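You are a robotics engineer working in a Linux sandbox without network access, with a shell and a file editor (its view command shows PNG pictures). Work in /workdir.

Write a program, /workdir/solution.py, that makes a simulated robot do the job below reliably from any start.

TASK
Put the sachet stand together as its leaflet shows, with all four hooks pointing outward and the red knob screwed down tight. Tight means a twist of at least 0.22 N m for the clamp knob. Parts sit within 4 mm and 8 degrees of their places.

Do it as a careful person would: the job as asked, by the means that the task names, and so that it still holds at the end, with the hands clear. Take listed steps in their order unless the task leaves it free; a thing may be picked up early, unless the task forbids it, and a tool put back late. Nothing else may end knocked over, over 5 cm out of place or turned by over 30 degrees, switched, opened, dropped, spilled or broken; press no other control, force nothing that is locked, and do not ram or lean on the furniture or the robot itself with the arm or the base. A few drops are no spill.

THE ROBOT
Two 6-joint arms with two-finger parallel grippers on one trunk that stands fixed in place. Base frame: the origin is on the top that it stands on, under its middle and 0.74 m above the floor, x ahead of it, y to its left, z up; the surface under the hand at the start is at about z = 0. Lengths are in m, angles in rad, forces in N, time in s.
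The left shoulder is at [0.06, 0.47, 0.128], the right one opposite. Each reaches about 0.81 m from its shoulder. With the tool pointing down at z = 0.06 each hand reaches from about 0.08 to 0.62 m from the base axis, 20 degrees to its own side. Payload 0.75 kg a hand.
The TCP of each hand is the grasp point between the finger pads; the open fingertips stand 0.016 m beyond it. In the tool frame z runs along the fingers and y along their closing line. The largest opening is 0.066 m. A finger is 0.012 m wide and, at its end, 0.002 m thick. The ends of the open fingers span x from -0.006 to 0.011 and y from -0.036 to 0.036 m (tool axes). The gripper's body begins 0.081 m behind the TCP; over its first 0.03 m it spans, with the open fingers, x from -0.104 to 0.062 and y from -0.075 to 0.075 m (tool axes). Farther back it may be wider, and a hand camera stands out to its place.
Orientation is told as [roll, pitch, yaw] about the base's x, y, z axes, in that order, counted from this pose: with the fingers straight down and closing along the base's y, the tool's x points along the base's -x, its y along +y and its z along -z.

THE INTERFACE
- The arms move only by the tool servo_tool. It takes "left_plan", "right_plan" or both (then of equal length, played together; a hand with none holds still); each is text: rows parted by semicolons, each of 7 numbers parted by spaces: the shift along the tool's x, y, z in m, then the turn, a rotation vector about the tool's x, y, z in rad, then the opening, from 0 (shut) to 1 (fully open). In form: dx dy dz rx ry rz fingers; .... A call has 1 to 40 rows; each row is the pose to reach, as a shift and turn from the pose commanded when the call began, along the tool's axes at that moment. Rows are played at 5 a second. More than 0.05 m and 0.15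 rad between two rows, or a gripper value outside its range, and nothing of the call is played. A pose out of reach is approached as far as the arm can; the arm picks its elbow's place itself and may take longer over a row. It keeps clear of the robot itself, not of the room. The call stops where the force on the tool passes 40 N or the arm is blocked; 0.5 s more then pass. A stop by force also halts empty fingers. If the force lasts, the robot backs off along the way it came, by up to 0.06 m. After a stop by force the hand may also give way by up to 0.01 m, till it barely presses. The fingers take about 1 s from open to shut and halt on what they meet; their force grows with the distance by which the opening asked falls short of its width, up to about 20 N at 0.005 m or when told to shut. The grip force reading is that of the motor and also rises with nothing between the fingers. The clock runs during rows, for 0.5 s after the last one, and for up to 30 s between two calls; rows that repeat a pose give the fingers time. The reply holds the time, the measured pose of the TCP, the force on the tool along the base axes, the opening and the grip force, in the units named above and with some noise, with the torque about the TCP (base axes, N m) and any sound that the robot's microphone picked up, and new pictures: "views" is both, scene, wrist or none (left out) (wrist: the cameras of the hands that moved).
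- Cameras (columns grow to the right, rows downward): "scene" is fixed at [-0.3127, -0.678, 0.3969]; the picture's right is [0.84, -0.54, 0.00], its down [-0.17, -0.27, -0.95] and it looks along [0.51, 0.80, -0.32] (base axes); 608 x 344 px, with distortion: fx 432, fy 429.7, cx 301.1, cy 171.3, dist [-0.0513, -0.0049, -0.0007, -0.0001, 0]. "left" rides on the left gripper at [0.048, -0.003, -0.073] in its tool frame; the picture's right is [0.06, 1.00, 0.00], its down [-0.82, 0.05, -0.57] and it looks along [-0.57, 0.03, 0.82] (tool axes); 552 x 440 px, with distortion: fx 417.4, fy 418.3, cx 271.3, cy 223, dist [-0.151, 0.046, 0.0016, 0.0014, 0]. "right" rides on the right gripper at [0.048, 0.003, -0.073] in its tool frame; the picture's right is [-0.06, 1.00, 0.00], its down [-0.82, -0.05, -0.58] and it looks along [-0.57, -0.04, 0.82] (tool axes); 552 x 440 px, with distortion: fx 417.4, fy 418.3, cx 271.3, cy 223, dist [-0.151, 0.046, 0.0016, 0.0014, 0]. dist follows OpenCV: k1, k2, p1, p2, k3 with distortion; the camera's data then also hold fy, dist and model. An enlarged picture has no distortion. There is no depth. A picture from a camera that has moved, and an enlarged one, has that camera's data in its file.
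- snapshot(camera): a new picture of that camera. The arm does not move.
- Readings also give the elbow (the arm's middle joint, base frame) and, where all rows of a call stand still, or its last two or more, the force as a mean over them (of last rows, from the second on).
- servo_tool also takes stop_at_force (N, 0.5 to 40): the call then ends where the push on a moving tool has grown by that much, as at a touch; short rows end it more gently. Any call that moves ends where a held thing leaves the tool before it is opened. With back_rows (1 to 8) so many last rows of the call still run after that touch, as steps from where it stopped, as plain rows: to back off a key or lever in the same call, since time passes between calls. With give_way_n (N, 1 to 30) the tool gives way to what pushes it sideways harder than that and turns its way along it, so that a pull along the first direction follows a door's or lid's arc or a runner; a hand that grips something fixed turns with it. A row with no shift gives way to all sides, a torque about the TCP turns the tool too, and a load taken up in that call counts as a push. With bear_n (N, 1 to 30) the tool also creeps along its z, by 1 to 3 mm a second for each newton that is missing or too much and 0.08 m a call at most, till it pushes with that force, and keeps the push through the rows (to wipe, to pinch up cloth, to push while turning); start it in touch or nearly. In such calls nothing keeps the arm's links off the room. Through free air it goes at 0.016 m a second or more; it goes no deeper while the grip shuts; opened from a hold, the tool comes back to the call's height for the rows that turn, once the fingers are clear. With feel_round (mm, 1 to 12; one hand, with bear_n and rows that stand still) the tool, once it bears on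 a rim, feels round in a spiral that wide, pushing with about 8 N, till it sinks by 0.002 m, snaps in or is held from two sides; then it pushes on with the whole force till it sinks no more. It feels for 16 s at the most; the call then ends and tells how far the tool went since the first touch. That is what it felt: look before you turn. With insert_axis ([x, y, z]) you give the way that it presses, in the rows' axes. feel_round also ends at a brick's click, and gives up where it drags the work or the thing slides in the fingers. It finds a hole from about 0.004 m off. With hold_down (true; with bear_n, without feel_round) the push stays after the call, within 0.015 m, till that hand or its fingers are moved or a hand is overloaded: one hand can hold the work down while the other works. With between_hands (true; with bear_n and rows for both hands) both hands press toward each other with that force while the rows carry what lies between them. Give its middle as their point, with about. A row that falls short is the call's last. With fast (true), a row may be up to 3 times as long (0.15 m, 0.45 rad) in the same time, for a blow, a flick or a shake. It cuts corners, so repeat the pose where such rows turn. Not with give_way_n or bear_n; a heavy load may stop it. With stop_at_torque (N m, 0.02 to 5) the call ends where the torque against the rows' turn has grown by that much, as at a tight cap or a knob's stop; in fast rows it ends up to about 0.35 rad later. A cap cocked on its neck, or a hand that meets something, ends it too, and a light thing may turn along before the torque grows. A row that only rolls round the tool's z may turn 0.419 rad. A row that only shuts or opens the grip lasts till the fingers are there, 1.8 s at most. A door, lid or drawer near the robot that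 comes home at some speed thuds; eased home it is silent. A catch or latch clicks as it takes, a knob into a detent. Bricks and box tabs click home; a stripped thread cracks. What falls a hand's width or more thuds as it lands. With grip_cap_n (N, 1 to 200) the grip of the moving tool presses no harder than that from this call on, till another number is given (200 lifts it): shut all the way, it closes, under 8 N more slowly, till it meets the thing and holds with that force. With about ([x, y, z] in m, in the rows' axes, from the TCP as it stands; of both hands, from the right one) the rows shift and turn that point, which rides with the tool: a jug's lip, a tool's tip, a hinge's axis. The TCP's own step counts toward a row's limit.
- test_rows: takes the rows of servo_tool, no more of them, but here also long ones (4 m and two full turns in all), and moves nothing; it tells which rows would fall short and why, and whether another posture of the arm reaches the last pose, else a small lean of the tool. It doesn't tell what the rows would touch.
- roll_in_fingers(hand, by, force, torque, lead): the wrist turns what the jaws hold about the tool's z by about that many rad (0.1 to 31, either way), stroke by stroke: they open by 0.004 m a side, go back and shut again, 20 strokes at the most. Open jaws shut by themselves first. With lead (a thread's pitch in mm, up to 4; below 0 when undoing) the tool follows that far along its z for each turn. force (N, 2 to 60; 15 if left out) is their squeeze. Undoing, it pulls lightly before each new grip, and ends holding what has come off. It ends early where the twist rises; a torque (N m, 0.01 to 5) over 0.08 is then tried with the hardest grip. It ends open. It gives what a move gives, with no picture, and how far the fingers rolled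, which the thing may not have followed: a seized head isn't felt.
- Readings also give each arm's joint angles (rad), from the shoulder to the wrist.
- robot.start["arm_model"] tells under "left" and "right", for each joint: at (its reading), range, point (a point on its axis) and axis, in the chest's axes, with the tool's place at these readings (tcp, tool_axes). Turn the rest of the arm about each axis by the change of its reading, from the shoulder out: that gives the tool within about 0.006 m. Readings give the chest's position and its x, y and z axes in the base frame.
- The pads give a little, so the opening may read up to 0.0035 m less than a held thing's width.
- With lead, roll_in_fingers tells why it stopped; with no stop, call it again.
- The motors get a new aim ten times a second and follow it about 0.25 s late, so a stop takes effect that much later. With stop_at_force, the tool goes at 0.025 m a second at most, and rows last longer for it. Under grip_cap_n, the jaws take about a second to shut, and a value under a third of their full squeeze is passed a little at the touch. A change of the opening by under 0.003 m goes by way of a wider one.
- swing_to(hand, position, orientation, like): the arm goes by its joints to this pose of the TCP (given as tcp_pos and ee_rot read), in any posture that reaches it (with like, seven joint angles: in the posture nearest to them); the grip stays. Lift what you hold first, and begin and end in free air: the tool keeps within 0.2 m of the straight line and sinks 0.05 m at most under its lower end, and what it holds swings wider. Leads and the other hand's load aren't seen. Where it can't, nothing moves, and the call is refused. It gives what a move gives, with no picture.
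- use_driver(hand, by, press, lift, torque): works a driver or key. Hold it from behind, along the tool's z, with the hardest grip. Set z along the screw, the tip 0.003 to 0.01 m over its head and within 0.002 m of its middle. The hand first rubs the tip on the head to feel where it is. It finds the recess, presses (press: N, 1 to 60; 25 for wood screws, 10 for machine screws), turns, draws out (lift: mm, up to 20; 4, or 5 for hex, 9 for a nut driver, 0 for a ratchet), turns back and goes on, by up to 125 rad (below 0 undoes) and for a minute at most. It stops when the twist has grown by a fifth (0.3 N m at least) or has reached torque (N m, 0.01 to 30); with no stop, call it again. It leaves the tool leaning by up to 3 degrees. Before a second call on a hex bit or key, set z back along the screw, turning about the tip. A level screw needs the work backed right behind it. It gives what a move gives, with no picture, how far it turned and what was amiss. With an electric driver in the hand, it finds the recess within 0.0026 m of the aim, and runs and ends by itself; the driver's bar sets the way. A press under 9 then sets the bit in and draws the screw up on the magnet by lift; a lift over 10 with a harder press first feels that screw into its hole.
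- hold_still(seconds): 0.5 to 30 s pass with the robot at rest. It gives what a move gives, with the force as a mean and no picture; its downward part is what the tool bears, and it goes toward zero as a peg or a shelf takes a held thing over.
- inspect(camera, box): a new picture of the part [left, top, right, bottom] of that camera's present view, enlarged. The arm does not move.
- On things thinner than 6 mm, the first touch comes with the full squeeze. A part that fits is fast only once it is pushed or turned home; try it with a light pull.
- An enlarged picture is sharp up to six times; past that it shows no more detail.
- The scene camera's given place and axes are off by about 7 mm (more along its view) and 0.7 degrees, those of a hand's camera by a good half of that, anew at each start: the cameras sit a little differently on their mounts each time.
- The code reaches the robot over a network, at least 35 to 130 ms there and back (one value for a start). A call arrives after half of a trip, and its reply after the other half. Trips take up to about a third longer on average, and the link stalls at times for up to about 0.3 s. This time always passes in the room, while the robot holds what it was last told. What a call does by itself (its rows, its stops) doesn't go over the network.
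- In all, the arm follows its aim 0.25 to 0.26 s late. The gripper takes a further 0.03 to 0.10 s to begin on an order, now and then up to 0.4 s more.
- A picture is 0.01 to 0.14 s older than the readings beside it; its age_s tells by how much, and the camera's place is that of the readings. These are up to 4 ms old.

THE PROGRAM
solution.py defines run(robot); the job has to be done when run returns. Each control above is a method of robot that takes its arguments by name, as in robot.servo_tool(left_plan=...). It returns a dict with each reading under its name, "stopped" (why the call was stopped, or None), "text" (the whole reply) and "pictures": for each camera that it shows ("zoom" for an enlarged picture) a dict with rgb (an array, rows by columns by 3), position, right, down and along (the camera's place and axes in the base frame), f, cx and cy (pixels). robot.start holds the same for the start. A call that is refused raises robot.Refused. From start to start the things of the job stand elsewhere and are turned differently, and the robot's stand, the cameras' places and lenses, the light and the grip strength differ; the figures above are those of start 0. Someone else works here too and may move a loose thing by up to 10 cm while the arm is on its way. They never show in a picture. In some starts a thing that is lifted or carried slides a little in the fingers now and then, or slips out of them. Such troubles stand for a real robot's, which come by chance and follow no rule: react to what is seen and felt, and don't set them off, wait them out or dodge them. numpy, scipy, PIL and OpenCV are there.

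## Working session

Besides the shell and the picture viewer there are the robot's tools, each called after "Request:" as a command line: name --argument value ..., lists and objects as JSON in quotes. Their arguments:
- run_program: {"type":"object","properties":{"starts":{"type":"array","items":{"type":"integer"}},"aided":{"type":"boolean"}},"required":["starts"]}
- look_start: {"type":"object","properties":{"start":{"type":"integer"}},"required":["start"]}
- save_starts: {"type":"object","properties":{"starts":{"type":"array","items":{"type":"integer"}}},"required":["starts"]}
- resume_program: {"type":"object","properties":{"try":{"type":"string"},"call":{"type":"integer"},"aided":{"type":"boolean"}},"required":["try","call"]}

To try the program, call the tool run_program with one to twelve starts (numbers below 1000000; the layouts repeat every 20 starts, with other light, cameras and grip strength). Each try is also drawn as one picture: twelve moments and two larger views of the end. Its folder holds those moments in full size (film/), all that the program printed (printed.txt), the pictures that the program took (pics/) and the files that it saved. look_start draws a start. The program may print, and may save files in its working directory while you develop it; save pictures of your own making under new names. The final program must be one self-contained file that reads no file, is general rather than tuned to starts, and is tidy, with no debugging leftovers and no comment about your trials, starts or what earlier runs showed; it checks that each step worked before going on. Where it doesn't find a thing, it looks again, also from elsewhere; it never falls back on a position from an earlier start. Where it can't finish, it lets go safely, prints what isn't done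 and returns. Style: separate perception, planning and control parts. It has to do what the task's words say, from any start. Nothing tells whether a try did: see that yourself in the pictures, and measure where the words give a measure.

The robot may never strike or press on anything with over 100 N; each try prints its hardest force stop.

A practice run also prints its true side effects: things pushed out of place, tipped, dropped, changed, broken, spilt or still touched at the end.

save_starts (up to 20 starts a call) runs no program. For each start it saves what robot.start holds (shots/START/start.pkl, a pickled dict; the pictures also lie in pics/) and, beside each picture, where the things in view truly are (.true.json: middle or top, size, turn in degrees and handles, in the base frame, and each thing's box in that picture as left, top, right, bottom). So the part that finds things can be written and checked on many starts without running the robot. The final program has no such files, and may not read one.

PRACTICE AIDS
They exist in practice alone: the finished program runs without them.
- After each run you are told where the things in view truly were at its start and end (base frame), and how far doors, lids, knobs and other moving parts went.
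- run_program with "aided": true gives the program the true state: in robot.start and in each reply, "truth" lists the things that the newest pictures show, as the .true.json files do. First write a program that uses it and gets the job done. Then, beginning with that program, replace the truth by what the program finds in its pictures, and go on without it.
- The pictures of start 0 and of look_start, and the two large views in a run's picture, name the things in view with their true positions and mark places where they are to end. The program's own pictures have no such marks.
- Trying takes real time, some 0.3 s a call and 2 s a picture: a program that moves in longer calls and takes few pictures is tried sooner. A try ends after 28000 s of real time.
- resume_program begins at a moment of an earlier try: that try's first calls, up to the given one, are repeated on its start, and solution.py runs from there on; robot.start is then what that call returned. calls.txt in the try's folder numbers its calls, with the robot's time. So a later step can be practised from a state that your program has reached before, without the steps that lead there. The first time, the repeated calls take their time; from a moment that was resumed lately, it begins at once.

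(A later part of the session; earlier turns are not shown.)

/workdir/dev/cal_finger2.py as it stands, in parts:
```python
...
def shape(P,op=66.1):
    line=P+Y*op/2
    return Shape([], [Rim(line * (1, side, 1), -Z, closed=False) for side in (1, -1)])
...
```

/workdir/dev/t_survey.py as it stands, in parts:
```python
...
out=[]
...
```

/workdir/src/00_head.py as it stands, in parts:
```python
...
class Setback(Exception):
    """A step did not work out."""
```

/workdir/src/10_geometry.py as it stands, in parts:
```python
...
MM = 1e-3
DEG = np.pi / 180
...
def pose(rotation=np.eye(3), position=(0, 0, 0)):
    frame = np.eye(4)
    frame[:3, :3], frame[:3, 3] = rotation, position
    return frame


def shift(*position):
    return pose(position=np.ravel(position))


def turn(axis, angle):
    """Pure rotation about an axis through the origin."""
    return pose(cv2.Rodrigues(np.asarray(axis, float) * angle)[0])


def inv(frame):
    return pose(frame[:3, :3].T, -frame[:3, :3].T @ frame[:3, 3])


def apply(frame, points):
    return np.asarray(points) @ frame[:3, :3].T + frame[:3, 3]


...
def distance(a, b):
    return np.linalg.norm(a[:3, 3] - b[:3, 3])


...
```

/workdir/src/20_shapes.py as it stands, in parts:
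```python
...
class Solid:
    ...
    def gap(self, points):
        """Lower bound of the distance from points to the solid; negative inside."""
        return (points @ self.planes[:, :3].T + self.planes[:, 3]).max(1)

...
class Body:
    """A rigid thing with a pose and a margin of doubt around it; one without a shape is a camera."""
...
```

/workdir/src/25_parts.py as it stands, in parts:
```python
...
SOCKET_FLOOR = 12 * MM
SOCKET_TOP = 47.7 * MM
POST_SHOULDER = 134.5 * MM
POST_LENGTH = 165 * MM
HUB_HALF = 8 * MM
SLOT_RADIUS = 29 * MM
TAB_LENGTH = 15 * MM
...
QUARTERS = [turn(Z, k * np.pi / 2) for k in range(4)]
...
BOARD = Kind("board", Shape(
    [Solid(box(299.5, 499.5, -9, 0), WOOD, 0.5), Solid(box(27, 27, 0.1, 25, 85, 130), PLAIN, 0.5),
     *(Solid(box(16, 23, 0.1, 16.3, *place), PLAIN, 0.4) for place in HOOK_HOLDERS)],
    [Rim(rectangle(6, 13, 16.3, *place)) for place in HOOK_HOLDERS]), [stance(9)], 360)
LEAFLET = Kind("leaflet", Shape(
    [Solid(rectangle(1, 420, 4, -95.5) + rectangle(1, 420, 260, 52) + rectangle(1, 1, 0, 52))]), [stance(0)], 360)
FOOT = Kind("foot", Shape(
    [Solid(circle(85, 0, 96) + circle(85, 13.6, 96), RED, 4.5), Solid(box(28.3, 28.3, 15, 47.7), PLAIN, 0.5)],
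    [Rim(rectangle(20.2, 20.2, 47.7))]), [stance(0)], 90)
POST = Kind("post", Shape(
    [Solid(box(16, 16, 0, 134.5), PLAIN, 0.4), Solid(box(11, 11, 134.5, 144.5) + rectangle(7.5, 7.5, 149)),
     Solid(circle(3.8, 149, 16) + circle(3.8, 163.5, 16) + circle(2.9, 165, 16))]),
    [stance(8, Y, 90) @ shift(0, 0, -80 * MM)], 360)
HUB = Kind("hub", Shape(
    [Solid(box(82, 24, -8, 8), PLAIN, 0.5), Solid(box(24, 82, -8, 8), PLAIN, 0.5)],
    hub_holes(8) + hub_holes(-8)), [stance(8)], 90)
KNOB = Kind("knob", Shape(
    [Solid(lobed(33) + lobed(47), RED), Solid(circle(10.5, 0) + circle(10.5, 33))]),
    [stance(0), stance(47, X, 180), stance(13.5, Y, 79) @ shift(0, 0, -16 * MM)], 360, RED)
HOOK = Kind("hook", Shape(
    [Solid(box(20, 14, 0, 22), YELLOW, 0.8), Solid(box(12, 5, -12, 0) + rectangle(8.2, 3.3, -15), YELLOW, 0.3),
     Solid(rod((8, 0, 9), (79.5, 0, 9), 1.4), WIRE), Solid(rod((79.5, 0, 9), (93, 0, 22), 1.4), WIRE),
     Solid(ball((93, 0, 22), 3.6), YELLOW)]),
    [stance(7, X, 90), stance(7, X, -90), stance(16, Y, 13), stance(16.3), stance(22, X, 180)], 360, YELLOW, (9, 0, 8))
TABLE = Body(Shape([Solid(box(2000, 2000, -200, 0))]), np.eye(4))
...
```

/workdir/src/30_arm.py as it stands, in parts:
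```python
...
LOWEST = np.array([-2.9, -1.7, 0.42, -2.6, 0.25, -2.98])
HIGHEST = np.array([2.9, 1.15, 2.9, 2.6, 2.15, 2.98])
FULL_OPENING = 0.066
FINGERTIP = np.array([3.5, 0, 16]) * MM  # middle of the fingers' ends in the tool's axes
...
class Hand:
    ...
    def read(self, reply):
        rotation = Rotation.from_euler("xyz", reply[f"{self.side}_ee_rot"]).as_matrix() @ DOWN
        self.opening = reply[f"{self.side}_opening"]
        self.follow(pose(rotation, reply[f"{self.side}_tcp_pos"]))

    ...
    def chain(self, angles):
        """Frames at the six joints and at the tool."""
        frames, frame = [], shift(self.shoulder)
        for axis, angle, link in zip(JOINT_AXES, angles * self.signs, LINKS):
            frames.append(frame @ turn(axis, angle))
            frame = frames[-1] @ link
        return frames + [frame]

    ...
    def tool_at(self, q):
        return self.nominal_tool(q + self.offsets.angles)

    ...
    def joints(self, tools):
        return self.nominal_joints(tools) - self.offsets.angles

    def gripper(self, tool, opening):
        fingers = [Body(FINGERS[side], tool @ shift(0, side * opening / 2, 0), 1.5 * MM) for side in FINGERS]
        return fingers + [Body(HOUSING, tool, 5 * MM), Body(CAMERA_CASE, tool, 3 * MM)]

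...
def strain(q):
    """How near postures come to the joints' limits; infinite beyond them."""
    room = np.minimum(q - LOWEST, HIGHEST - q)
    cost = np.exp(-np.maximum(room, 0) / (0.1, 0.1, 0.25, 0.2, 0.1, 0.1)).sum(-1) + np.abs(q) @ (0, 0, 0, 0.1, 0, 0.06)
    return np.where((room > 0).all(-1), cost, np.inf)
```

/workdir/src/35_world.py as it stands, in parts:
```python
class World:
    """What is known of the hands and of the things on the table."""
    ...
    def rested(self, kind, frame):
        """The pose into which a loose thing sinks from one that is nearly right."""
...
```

```bash
cd /workdir
cat > src/50_planning.py <<'E'
# ======================================================================================
# Planning
# ======================================================================================

STAND_OFF = 0.06  # from where a hand looks at a thing before it takes it
TRANSIT_ROOM = 0.018
HANDOVER_COST, RELAY_COST = 3.0, 6.0


def apart(a, b, room):
    room += a.margin + b.margin
    if np.linalg.norm(a.centre - b.centre) > a.shape.radius + b.shape.radius + room:
        return True
    for one, other in ((a, b), (b, a)):
        points = apply(inv(other.frame) @ one.frame, one.shape.probes)
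        for solid in other.shape.solids:
            near = points[((points - solid.centre) ** 2).sum(1) < (solid.radius + max(room, 0)) ** 2]
            if len(near) and solid.gap(near).min() < room:
                return False
    return True


def clear(bodies, others, room=0.0):
    return all(apart(a, b, room) for a in bodies for b in others)


class Grasp:
    """The tool's pose in a part's axes. The pads meet the part at point, depth from their ends; all in mm."""

    def __init__(self, point, approach, closing, width, cost=0.0, fitting=True, depth=4.0, spare=7.0):
        axes = np.c_[np.cross(closing, approach), closing, approach]
        self.frame = pose(axes, np.multiply(point, MM)) @ shift(depth * MM * Z - FINGERTIP)
        self.width, self.opening = width * MM, (width + 2 * spare) * MM
        self.cost, self.fitting = cost, fitting  # only a fitting grasp serves to build the part in


def leaning(approach, towards, degrees):
    """An approach whose tail is tipped towards a direction."""
    return approach * np.cos(degrees * DEG) - towards * np.sin(degrees * DEG)


def post_grasps():
    for quarter, lean, height in itertools.product(QUARTERS, (0, 20, -20, 40, -40, 65, -65, 90, -90), (116, 50)):
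        side, closing = quarter[:3, 0], quarter[:3, 1]
        if height > 100 or abs(lean) > 30:
            yield Grasp((0, 0, height), leaning(-Z, side, lean), closing, 16, abs(lean - 10) / 100, height > 100, 8, 9)


def hub_grasps():
    for quarter, lean, sign in itertools.product(QUARTERS, (0, 15, 30, 45, 70), (1, -1)):
        arm, closing = quarter[:3, 0], quarter[:3, 1]
        yield Grasp(30 * arm, leaning(-Z, arm, lean), sign * closing, 24, lean / 100, depth=4 - lean / 20)


def knob_grasps():
    for yaw in (np.arange(8) + 0.5) * 45 * DEG:
        side, closing = turn(Z, yaw)[:3, :2].T
        yield Grasp(38 * Z - FINGERTIP[0] / MM * side, -Z, closing, 33.5, depth=5)
        for lean in (25, -25, 50, -50, 90, -90):
            yield Grasp(40 * Z, leaning(-Z, side, lean), closing, 33.5, 0.5, False, 5)
        for lean in (0, 25, -25, 50, -50, 90, -90):
            yield Grasp(14 * Z, leaning(Z, side, lean), closing, 21, abs(lean) / 200, False, 6)


def hook_grasps():
    for sign in (1, -1):
        for lean in (-30, 0, 15, 30, 45):
            yield Grasp((0, 0, 11), leaning(-Z, X, lean), sign * Y, 14, 0.3 * (sign < 0), depth=5, spare=5)
        for roll, lean, x in itertools.product((0, 65, -65, 90, -90, 180), (-25, 0, 20, 40), (22, 62)):
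            top, closing = turn(X, roll * DEG)[:3, 2], turn(X, roll * DEG)[:3, 1]
            if x > 50 or lean >= 0:
                cost = 0.3 + (sign > 0) * (x < 50) + 0.5 * (abs(roll) == 65) + abs(lean) / 100
                yield Grasp((x, 0, 9), leaning(-top, X, lean), sign * closing, 2.8, cost, x < 50, 3.5 - abs(lean) / 25)


def foot_grasps():
    for quarter, lean in itertools.product(QUARTERS, (0, 20, -20)):
        yield Grasp(30 * Z, leaning(-Z, quarter[:3, 0], lean), quarter[:3, 1], 28.3, abs(lean) / 100, depth=6)


GRASPS = {FOOT: list(foot_grasps()), POST: list(post_grasps()), HUB: list(hub_grasps()), KNOB: list(knob_grasps()),
          HOOK: list(hook_grasps())}
SEATS = {POST: [shift(SOCKET_FLOOR * Z) @ quarter for quarter in QUARTERS],
         HUB: [shift((POST_SHOULDER + HUB_HALF) * Z) @ quarter for quarter in QUARTERS],
         KNOB: [shift(HUB_HALF * Z) @ turn(Z, k * np.pi / 4) for k in range(8)],
         HOOK: [quarter @ shift(SLOT_RADIUS, 0, HUB_HALF) for quarter in QUARTERS]}
ENTRY = {FOOT: 0.0, POST: SOCKET_TOP - SOCKET_FLOOR, HUB: POST_LENGTH - POST_SHOULDER,  # from first touch to the seat
         KNOB: POST_LENGTH - POST_SHOULDER - 2 * HUB_HALF, HOOK: TAB_LENGTH}


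def cheapest(choices):
    """The entry of least cost, which comes first in each; one of infinite cost if there is none."""
    return min(choices, key=lambda choice: choice[0], default=(np.inf, None))


class Planner:
    def __init__(self, world):
        self.world = world
        self.random = np.random.default_rng(0)

    def obstacles(self, *without):
        return [TABLE, *self.world.things(*without)]

    def effort(self, hand, part, frame, grasp, lift, grip=None):
        """Cost of holding a part at a pose, with the ways there from above and from behind; infinite if it can't be."""
        tool = frame @ (grasp.frame if grip is None else inv(grip))
        tools = [tool, tool @ shift(-STAND_OFF / 2 * Z), tool @ shift(-STAND_OFF * Z), shift(lift * Z) @ tool]
        postures = hand.joints(tools)
        cost = strain(postures) @ (0.6, 0.1, 0.1, 0.2)
        if not np.isfinite(cost) or np.abs(postures - postures[0]).max() > 1.0:
            return np.inf
        ground, things = [TABLE, self.world.board], self.obstacles(part)
        for q in postures:
            bodies = hand.bodies(q, grasp.opening)
            if not (clear(bodies[:2], things, -1.5 * MM) and clear(bodies[2:], things)):
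                return np.inf
        bodies = hand.bodies(postures[0], grasp.opening)
        loose = [thing for thing in things if thing not in ground]
        return cost + 0.6 * (not clear(bodies[:2], loose, 2 * MM)) + 0.4 * (not clear(bodies[2:], things, 6 * MM))

    def placing(self, hand, part, grasp, goals, grip=None):
        """Cost and index of the goal that suits a grasp best."""
        if not grasp.fitting:
            return np.inf, None
        lift = ENTRY[part.kind] + 12 * MM
        return cheapest((self.effort(hand, part, goal, grasp, lift, grip), k) for k, goal in enumerate(goals))

    def finishes(self, part, goals):
        """For each hand and grasp that can build a part in, what that costs."""
        costs = {(hand, grasp): self.placing(hand, part, grasp, goals)[0] + grasp.cost
                 for hand in self.world.hands for grasp in GRASPS[part.kind]}
        return {way: cost for way, cost in costs.items() if cost < np.inf}

    def starts(self, part):
        """For each hand and grasp that can take a part up, what that costs."""
        costs = {(hand, grasp): self.effort(hand, part, part.frame, grasp, 0.03) + grasp.cost
                 for hand in self.world.hands for grasp in GRASPS[part.kind]}
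        return {way: cost for way, cost in costs.items() if cost < np.inf}

    def picking(self, part, finishes):
        """Cost, hand and grasp for taking a part up so that it can be built in with the least ado."""
        starts = sorted(self.starts(part).items(), key=lambda item: item[1])
        direct = cheapest((cost + finishes[way], way) for way, cost in starts if way in finishes)
        if direct[0] < HANDOVER_COST + 1:
            return direct
        choices = [direct] + [(cost + RELAY_COST + 3, way) for way, cost in starts[:1] if finishes]
        for (hand, grasp), cost in starts:
            if cost + HANDOVER_COST < cheapest(choices)[0] - 1:
                meeting = self.meeting(hand, part, inv(grasp.frame), grasp, finishes)
                choices.append((cost + HANDOVER_COST + meeting[0], (hand, grasp)))
        return cheapest(choices)

    def meeting(self, giver, part, grip, grasp, finishes):
        """Cost, the taker's grasp and the part's pose for passing a part from hand to hand."""
        taker = self.world.other(giver)
        giving = giver.gripper(inv(grip), grasp.opening)
        for (hand, other), finish in sorted(finishes.items(), key=lambda item: item[1]):
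            backs = [other.frame @ shift(-back * Z) for back in (0, STAND_OFF / 2, STAND_OFF)]
            if hand is not taker or not all(clear(taker.gripper(back, other.opening), giving, 2 * MM) for back in backs):
                continue
            frames = STATIONS @ grip
            postures = [(giver, giver.joints(STATIONS)), (giver, giver.joints(STATIONS @ shift(-STAND_OFF * Z))),
                        (taker, taker.joints(frames @ backs[0])), (taker, taker.joints(frames @ backs[-1]))]
            costs = sum(strain(q) for _, q in postures) / 2 + 3 * np.maximum(STATIONS[:, 2, 3] - 0.2, 0)
            for k in np.argsort(costs)[:40]:
                arms = [hand.bodies(q[k], FULL_OPENING / 2) for hand, q in postures]
                if costs[k] < np.inf and clear(arms[0][4:], arms[2]) and clear(arms[2][4:], arms[0]) and clear(
                        [Body(part.shape, frames[k]), *sum(arms, [])], self.obstacles(part), 0.025):
                    return costs[k] + finish, other, frames[k]
        return np.inf, None, None

    def route(self, hand, goal):
        """Postures that take an arm, with its load, to a goal posture without touching anything."""
        start = hand.q
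        obstacles = self.obstacles(hand.load) + self.world.other(hand).bodies()
        ends = [hand.tool_at(start), hand.tool_at(goal)]

        def free(q):
            tool = hand.tool_at(q)
            way = min(distance(tool, end) + 0.1 * np.linalg.norm(tool[:3, :3] - end[:3, :3]) for end in ends)
            load = [Body(hand.load.shape, tool @ hand.grip)] if hand.load else []
            return way < 5 * MM or clear(hand.bodies(q) + load, obstacles, min(TRANSIT_ROOM, 0.25 * way - 4 * MM))

        def passable(a, b):
            count = int(np.abs(b - a) @ (0.6, 0.6, 0.5, 0.25, 0.25, 0.12) / 0.015) + 2
            return all(free(a + (b - a) * share) for share in self.random.permutation(np.linspace(0, 1, count)))

        def raised(q, angle):
            return np.clip(q - np.array([0, angle, 0, 0, 0, 0]), LOWEST, HIGHEST)

        def detours():
            for angle in (0.15, 0.3, 0.55):
                yield from ([raised(start, angle)], [raised(goal, angle)], [raised(start, angle), raised(goal, angle)])
            for _ in range(150):
                yield [np.clip(raised(q, self.random.uniform(0, 0.7)) + self.random.normal(0, 0.25, 6), LOWEST, HIGHEST)
                       for q in (start, goal)]

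        for vias in itertools.chain([[]], detours()):
            corners = [start, *vias, goal]
            if all(map(free, vias)) and all(passable(a, b) for a, b in zip(corners, corners[1:])):
                return corners[1:]
        raise Setback(f"the {hand.side} arm finds no free way")


def stations(count=3000):
    """Tool poses in the free air between the arms."""
    random = np.random.default_rng(1)
    frames = np.tile(np.eye(4), (count, 1, 1))
    frames[:, :3, :3] = Rotation.from_quat(random.normal(size=(count, 4))).as_matrix()
    frames[:, :3, 3] = random.uniform((0.15, -0.2, 0.16), (0.4, 0.2, 0.4), (count, 3))
    return frames


STATIONS = stations(12000)
E
sed -i 's/^LOWEST = .*/LOWEST = np.array([-2.9, -1.7, 0.42, -2.9, 0.25, -2.98])/; s/^HIGHEST = .*/HIGHEST = np.array([2.9, 1.15, 2.9, 2.9, 2.15, 2.98])/' src/30_arm.py
cat > dev/mock.py <<'E'
exec(open('/workdir/dev/lib.py').read())
CEN={'hook':(41.5,0,3.5),'knob':(0,0,23.5),'post':(0,0,82.5),'foot':(0,0,24),'hub':(0,0,0),'board':(0,0,8),'leaflet':(0,0,133)}
def truth_world(s,rng):
    st=pickle.load(open(f'/workdir/shots/{s}/start.pkl','rb')); w=World(st)
    things=json.load(open(f'/workdir/shots/{s}/pics/000_scene.true.json'))['things']
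    for p in w.parts:
        t=next((t for t in things if p.kind.name in t['name']),None)
        if t is None: print('no truth',p.kind.name); continue
        things.remove(t); yaw=t['yaw']+(90 if p.kind in(BOARD,FOOT,POST,LEAFLET) else 0); R=turn(Z,yaw*DEG)
        if p.kind is KNOB and t['tilt']>90: R=R@turn(X,np.pi)
        if p.kind is HOOK: R=R@(turn(X,rng.choice([-1,1])*np.pi/2) if t['tilt']>45 else turn(Y,t['tilt']*DEG))
        p.frame=shift(t['centre'])@R@shift(-np.array(CEN[p.kind.name])*MM)
        if p.kind is BOARD: p.frame[2,3]=.009
        if p.kind is HUB or p.kind is HOOK and t['tilt']>5: p.frame=w.rested(p.kind,p.frame)
    return w
def gname(p,g):
    if g is None: return '-'
    pt=apply(g.frame,FINGERTIP)*1e3; return '[%d,%d,%d|%.1f,%.1f,%.1f]'%(*pt.round(),*g.frame[:3,2])
if __name__=='__main__':
  for s in map(int,sys.argv[1:]):
    rng=np.random.default_rng(s); w=truth_world(s,rng); P=Planner(w); out=[]; t=time.time()
    def step(parts,parent,seats):
        goals=[parent.frame@x for x in seats]; fin=P.finishes(parts[0],goals)
        c,way,p=cheapest((*P.picking(p,fin),p) for p in parts)
        if not np.isfinite(c):
            out.append(f'{p.kind.name}:FAIL(fin {len(fin)} st {len(P.starts(p))})'); k=0
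        else:
            h,g=way; txt=h.side[0].upper()
            if way not in fin:
                m=P.meeting(h,p,inv(g.frame),g,fin)
                if m[0]<np.inf: h,g=w.other(h),m[1]; txt+='>'+h.side[0].upper()
                else: h,g=min(fin,key=fin.get); txt+='_relay_'+h.side[0].upper()
            k=P.placing(h,p,g,goals)[1]; out.append(f'{p.kind.name}:{txt} {c:.1f}'+(gname(p,g) if p.kind is HOOK and os.environ.get('V') else ''))
        p.frame=goals[k]; return p,k
    step([w.post],w.foot,SEATS[POST]); step([w.hub],w.post,SEATS[HUB]); step([w.knob],w.hub,SEATS[KNOB])
    hooks=[h for h in w.hooks if h.frame is not None]; seats=list(SEATS[HOOK])
    while hooks: p,k=step(hooks,w.hub,seats); hooks.remove(p); seats.pop(k)
    print(s,' '.join(out),'t%.0f'%(time.time()-t),flush=True)
E
timeout 550 sh -c 'V=1 python3 dev/mock.py 0 1 2 3 > tmp/m1.txt & V=1 python3 dev/mock.py 4 5 6 7 > tmp/m2.txt; wait'; cat tmp/m1.txt tmp/m2.txt
```

```text
0 post:L 0.3 hub:L 0.2 knob:R_relay_L 9.0 hook:R 0.5[-1,0,6|-0.3,0.0,-1.0] hook:R 0.7[22,0,6|0.0,0.0,-1.0] hook:L 1.6[21,-3,9|-0.3,-0.9,-0.0] hook:R>L 4.1[-1,0,6|-0.3,0.0,-1.0] t58
1 post:L 0.6 hub:L 0.3 knob:FAIL(fin 0 st 18) hook:R 1.8[21,-1,9|-0.6,-0.8,-0.0] hook:R 4.1[21,-1,9|-0.6,-0.8,-0.0] hook:R>L 5.2[-3,0,7|-0.5,0.0,-0.9] hook:R_relay_R 9.6[21,1,9|-0.6,0.8,-0.0] t41
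2 post:L 0.5 hub:L 0.2 knob:L_relay_R 9.0 hook:R 0.3[-1,0,6|-0.3,0.0,-1.0] hook:R 3.5[21,3,9|-0.3,0.9,-0.0] hook:R>L 4.0[-3,0,7|-0.5,0.0,-0.9] hook:L>R 5.2[22,0,6|0.0,0.0,-1.0] t55
3 post:L 0.6 hub:L 0.6 knob:L_relay_R 9.6 hook:R 0.2[-1,0,6|-0.3,0.0,-1.0] hook:R 1.5[21,3,9|-0.3,0.9,-0.0] hook:R 1.9[21,-1,9|-0.6,-0.8,-0.0] hook:FAIL(fin 29 st 0) t45
4 post:L 0.6 hub:L 0.6 knob:R 0.3 hook:R 0.4[-1,0,6|-0.3,0.0,-1.0] hook:R 1.9[21,-1,9|-0.6,-0.8,-0.0] hook:R>L 4.2[-2,0,7|-0.5,0.0,-0.9] hook:R_relay_R 9.3[22,0,6|0.0,0.0,-1.0] t51
5 post:L 0.7 hub:R 0.3 knob:L>R 3.7 hook:R 2.1[21,-1,9|-0.6,-0.8,-0.0] hook:R 2.7[21,-1,9|-0.6,-0.8,-0.0] hook:R>L 4.0[-3,0,7|-0.5,0.0,-0.9] hook:FAIL(fin 19 st 0) t48
6 post:L 0.6 hub:L 0.3 knob:FAIL(fin 0 st 18) hook:R 1.2[22,0,6|0.0,0.0,-1.0] hook:R>L 3.8[-3,0,7|-0.5,0.0,-0.9] hook:L>R 5.4[-3,0,7|-0.5,0.0,-0.9] hook:FAIL(fin 10 st 0) t36
7 post:L 0.5 hub:L 0.2 knob:FAIL(fin 0 st 26) hook:R 1.6[21,-3,9|-0.3,-0.9,-0.0] hook:R>L 4.1[-1,0,6|-0.3,0.0,-1.0] hook:R>L 4.3[-1,0,6|-0.3,0.0,-1.0] hook:FAIL(fin 21 st 0) t55
```

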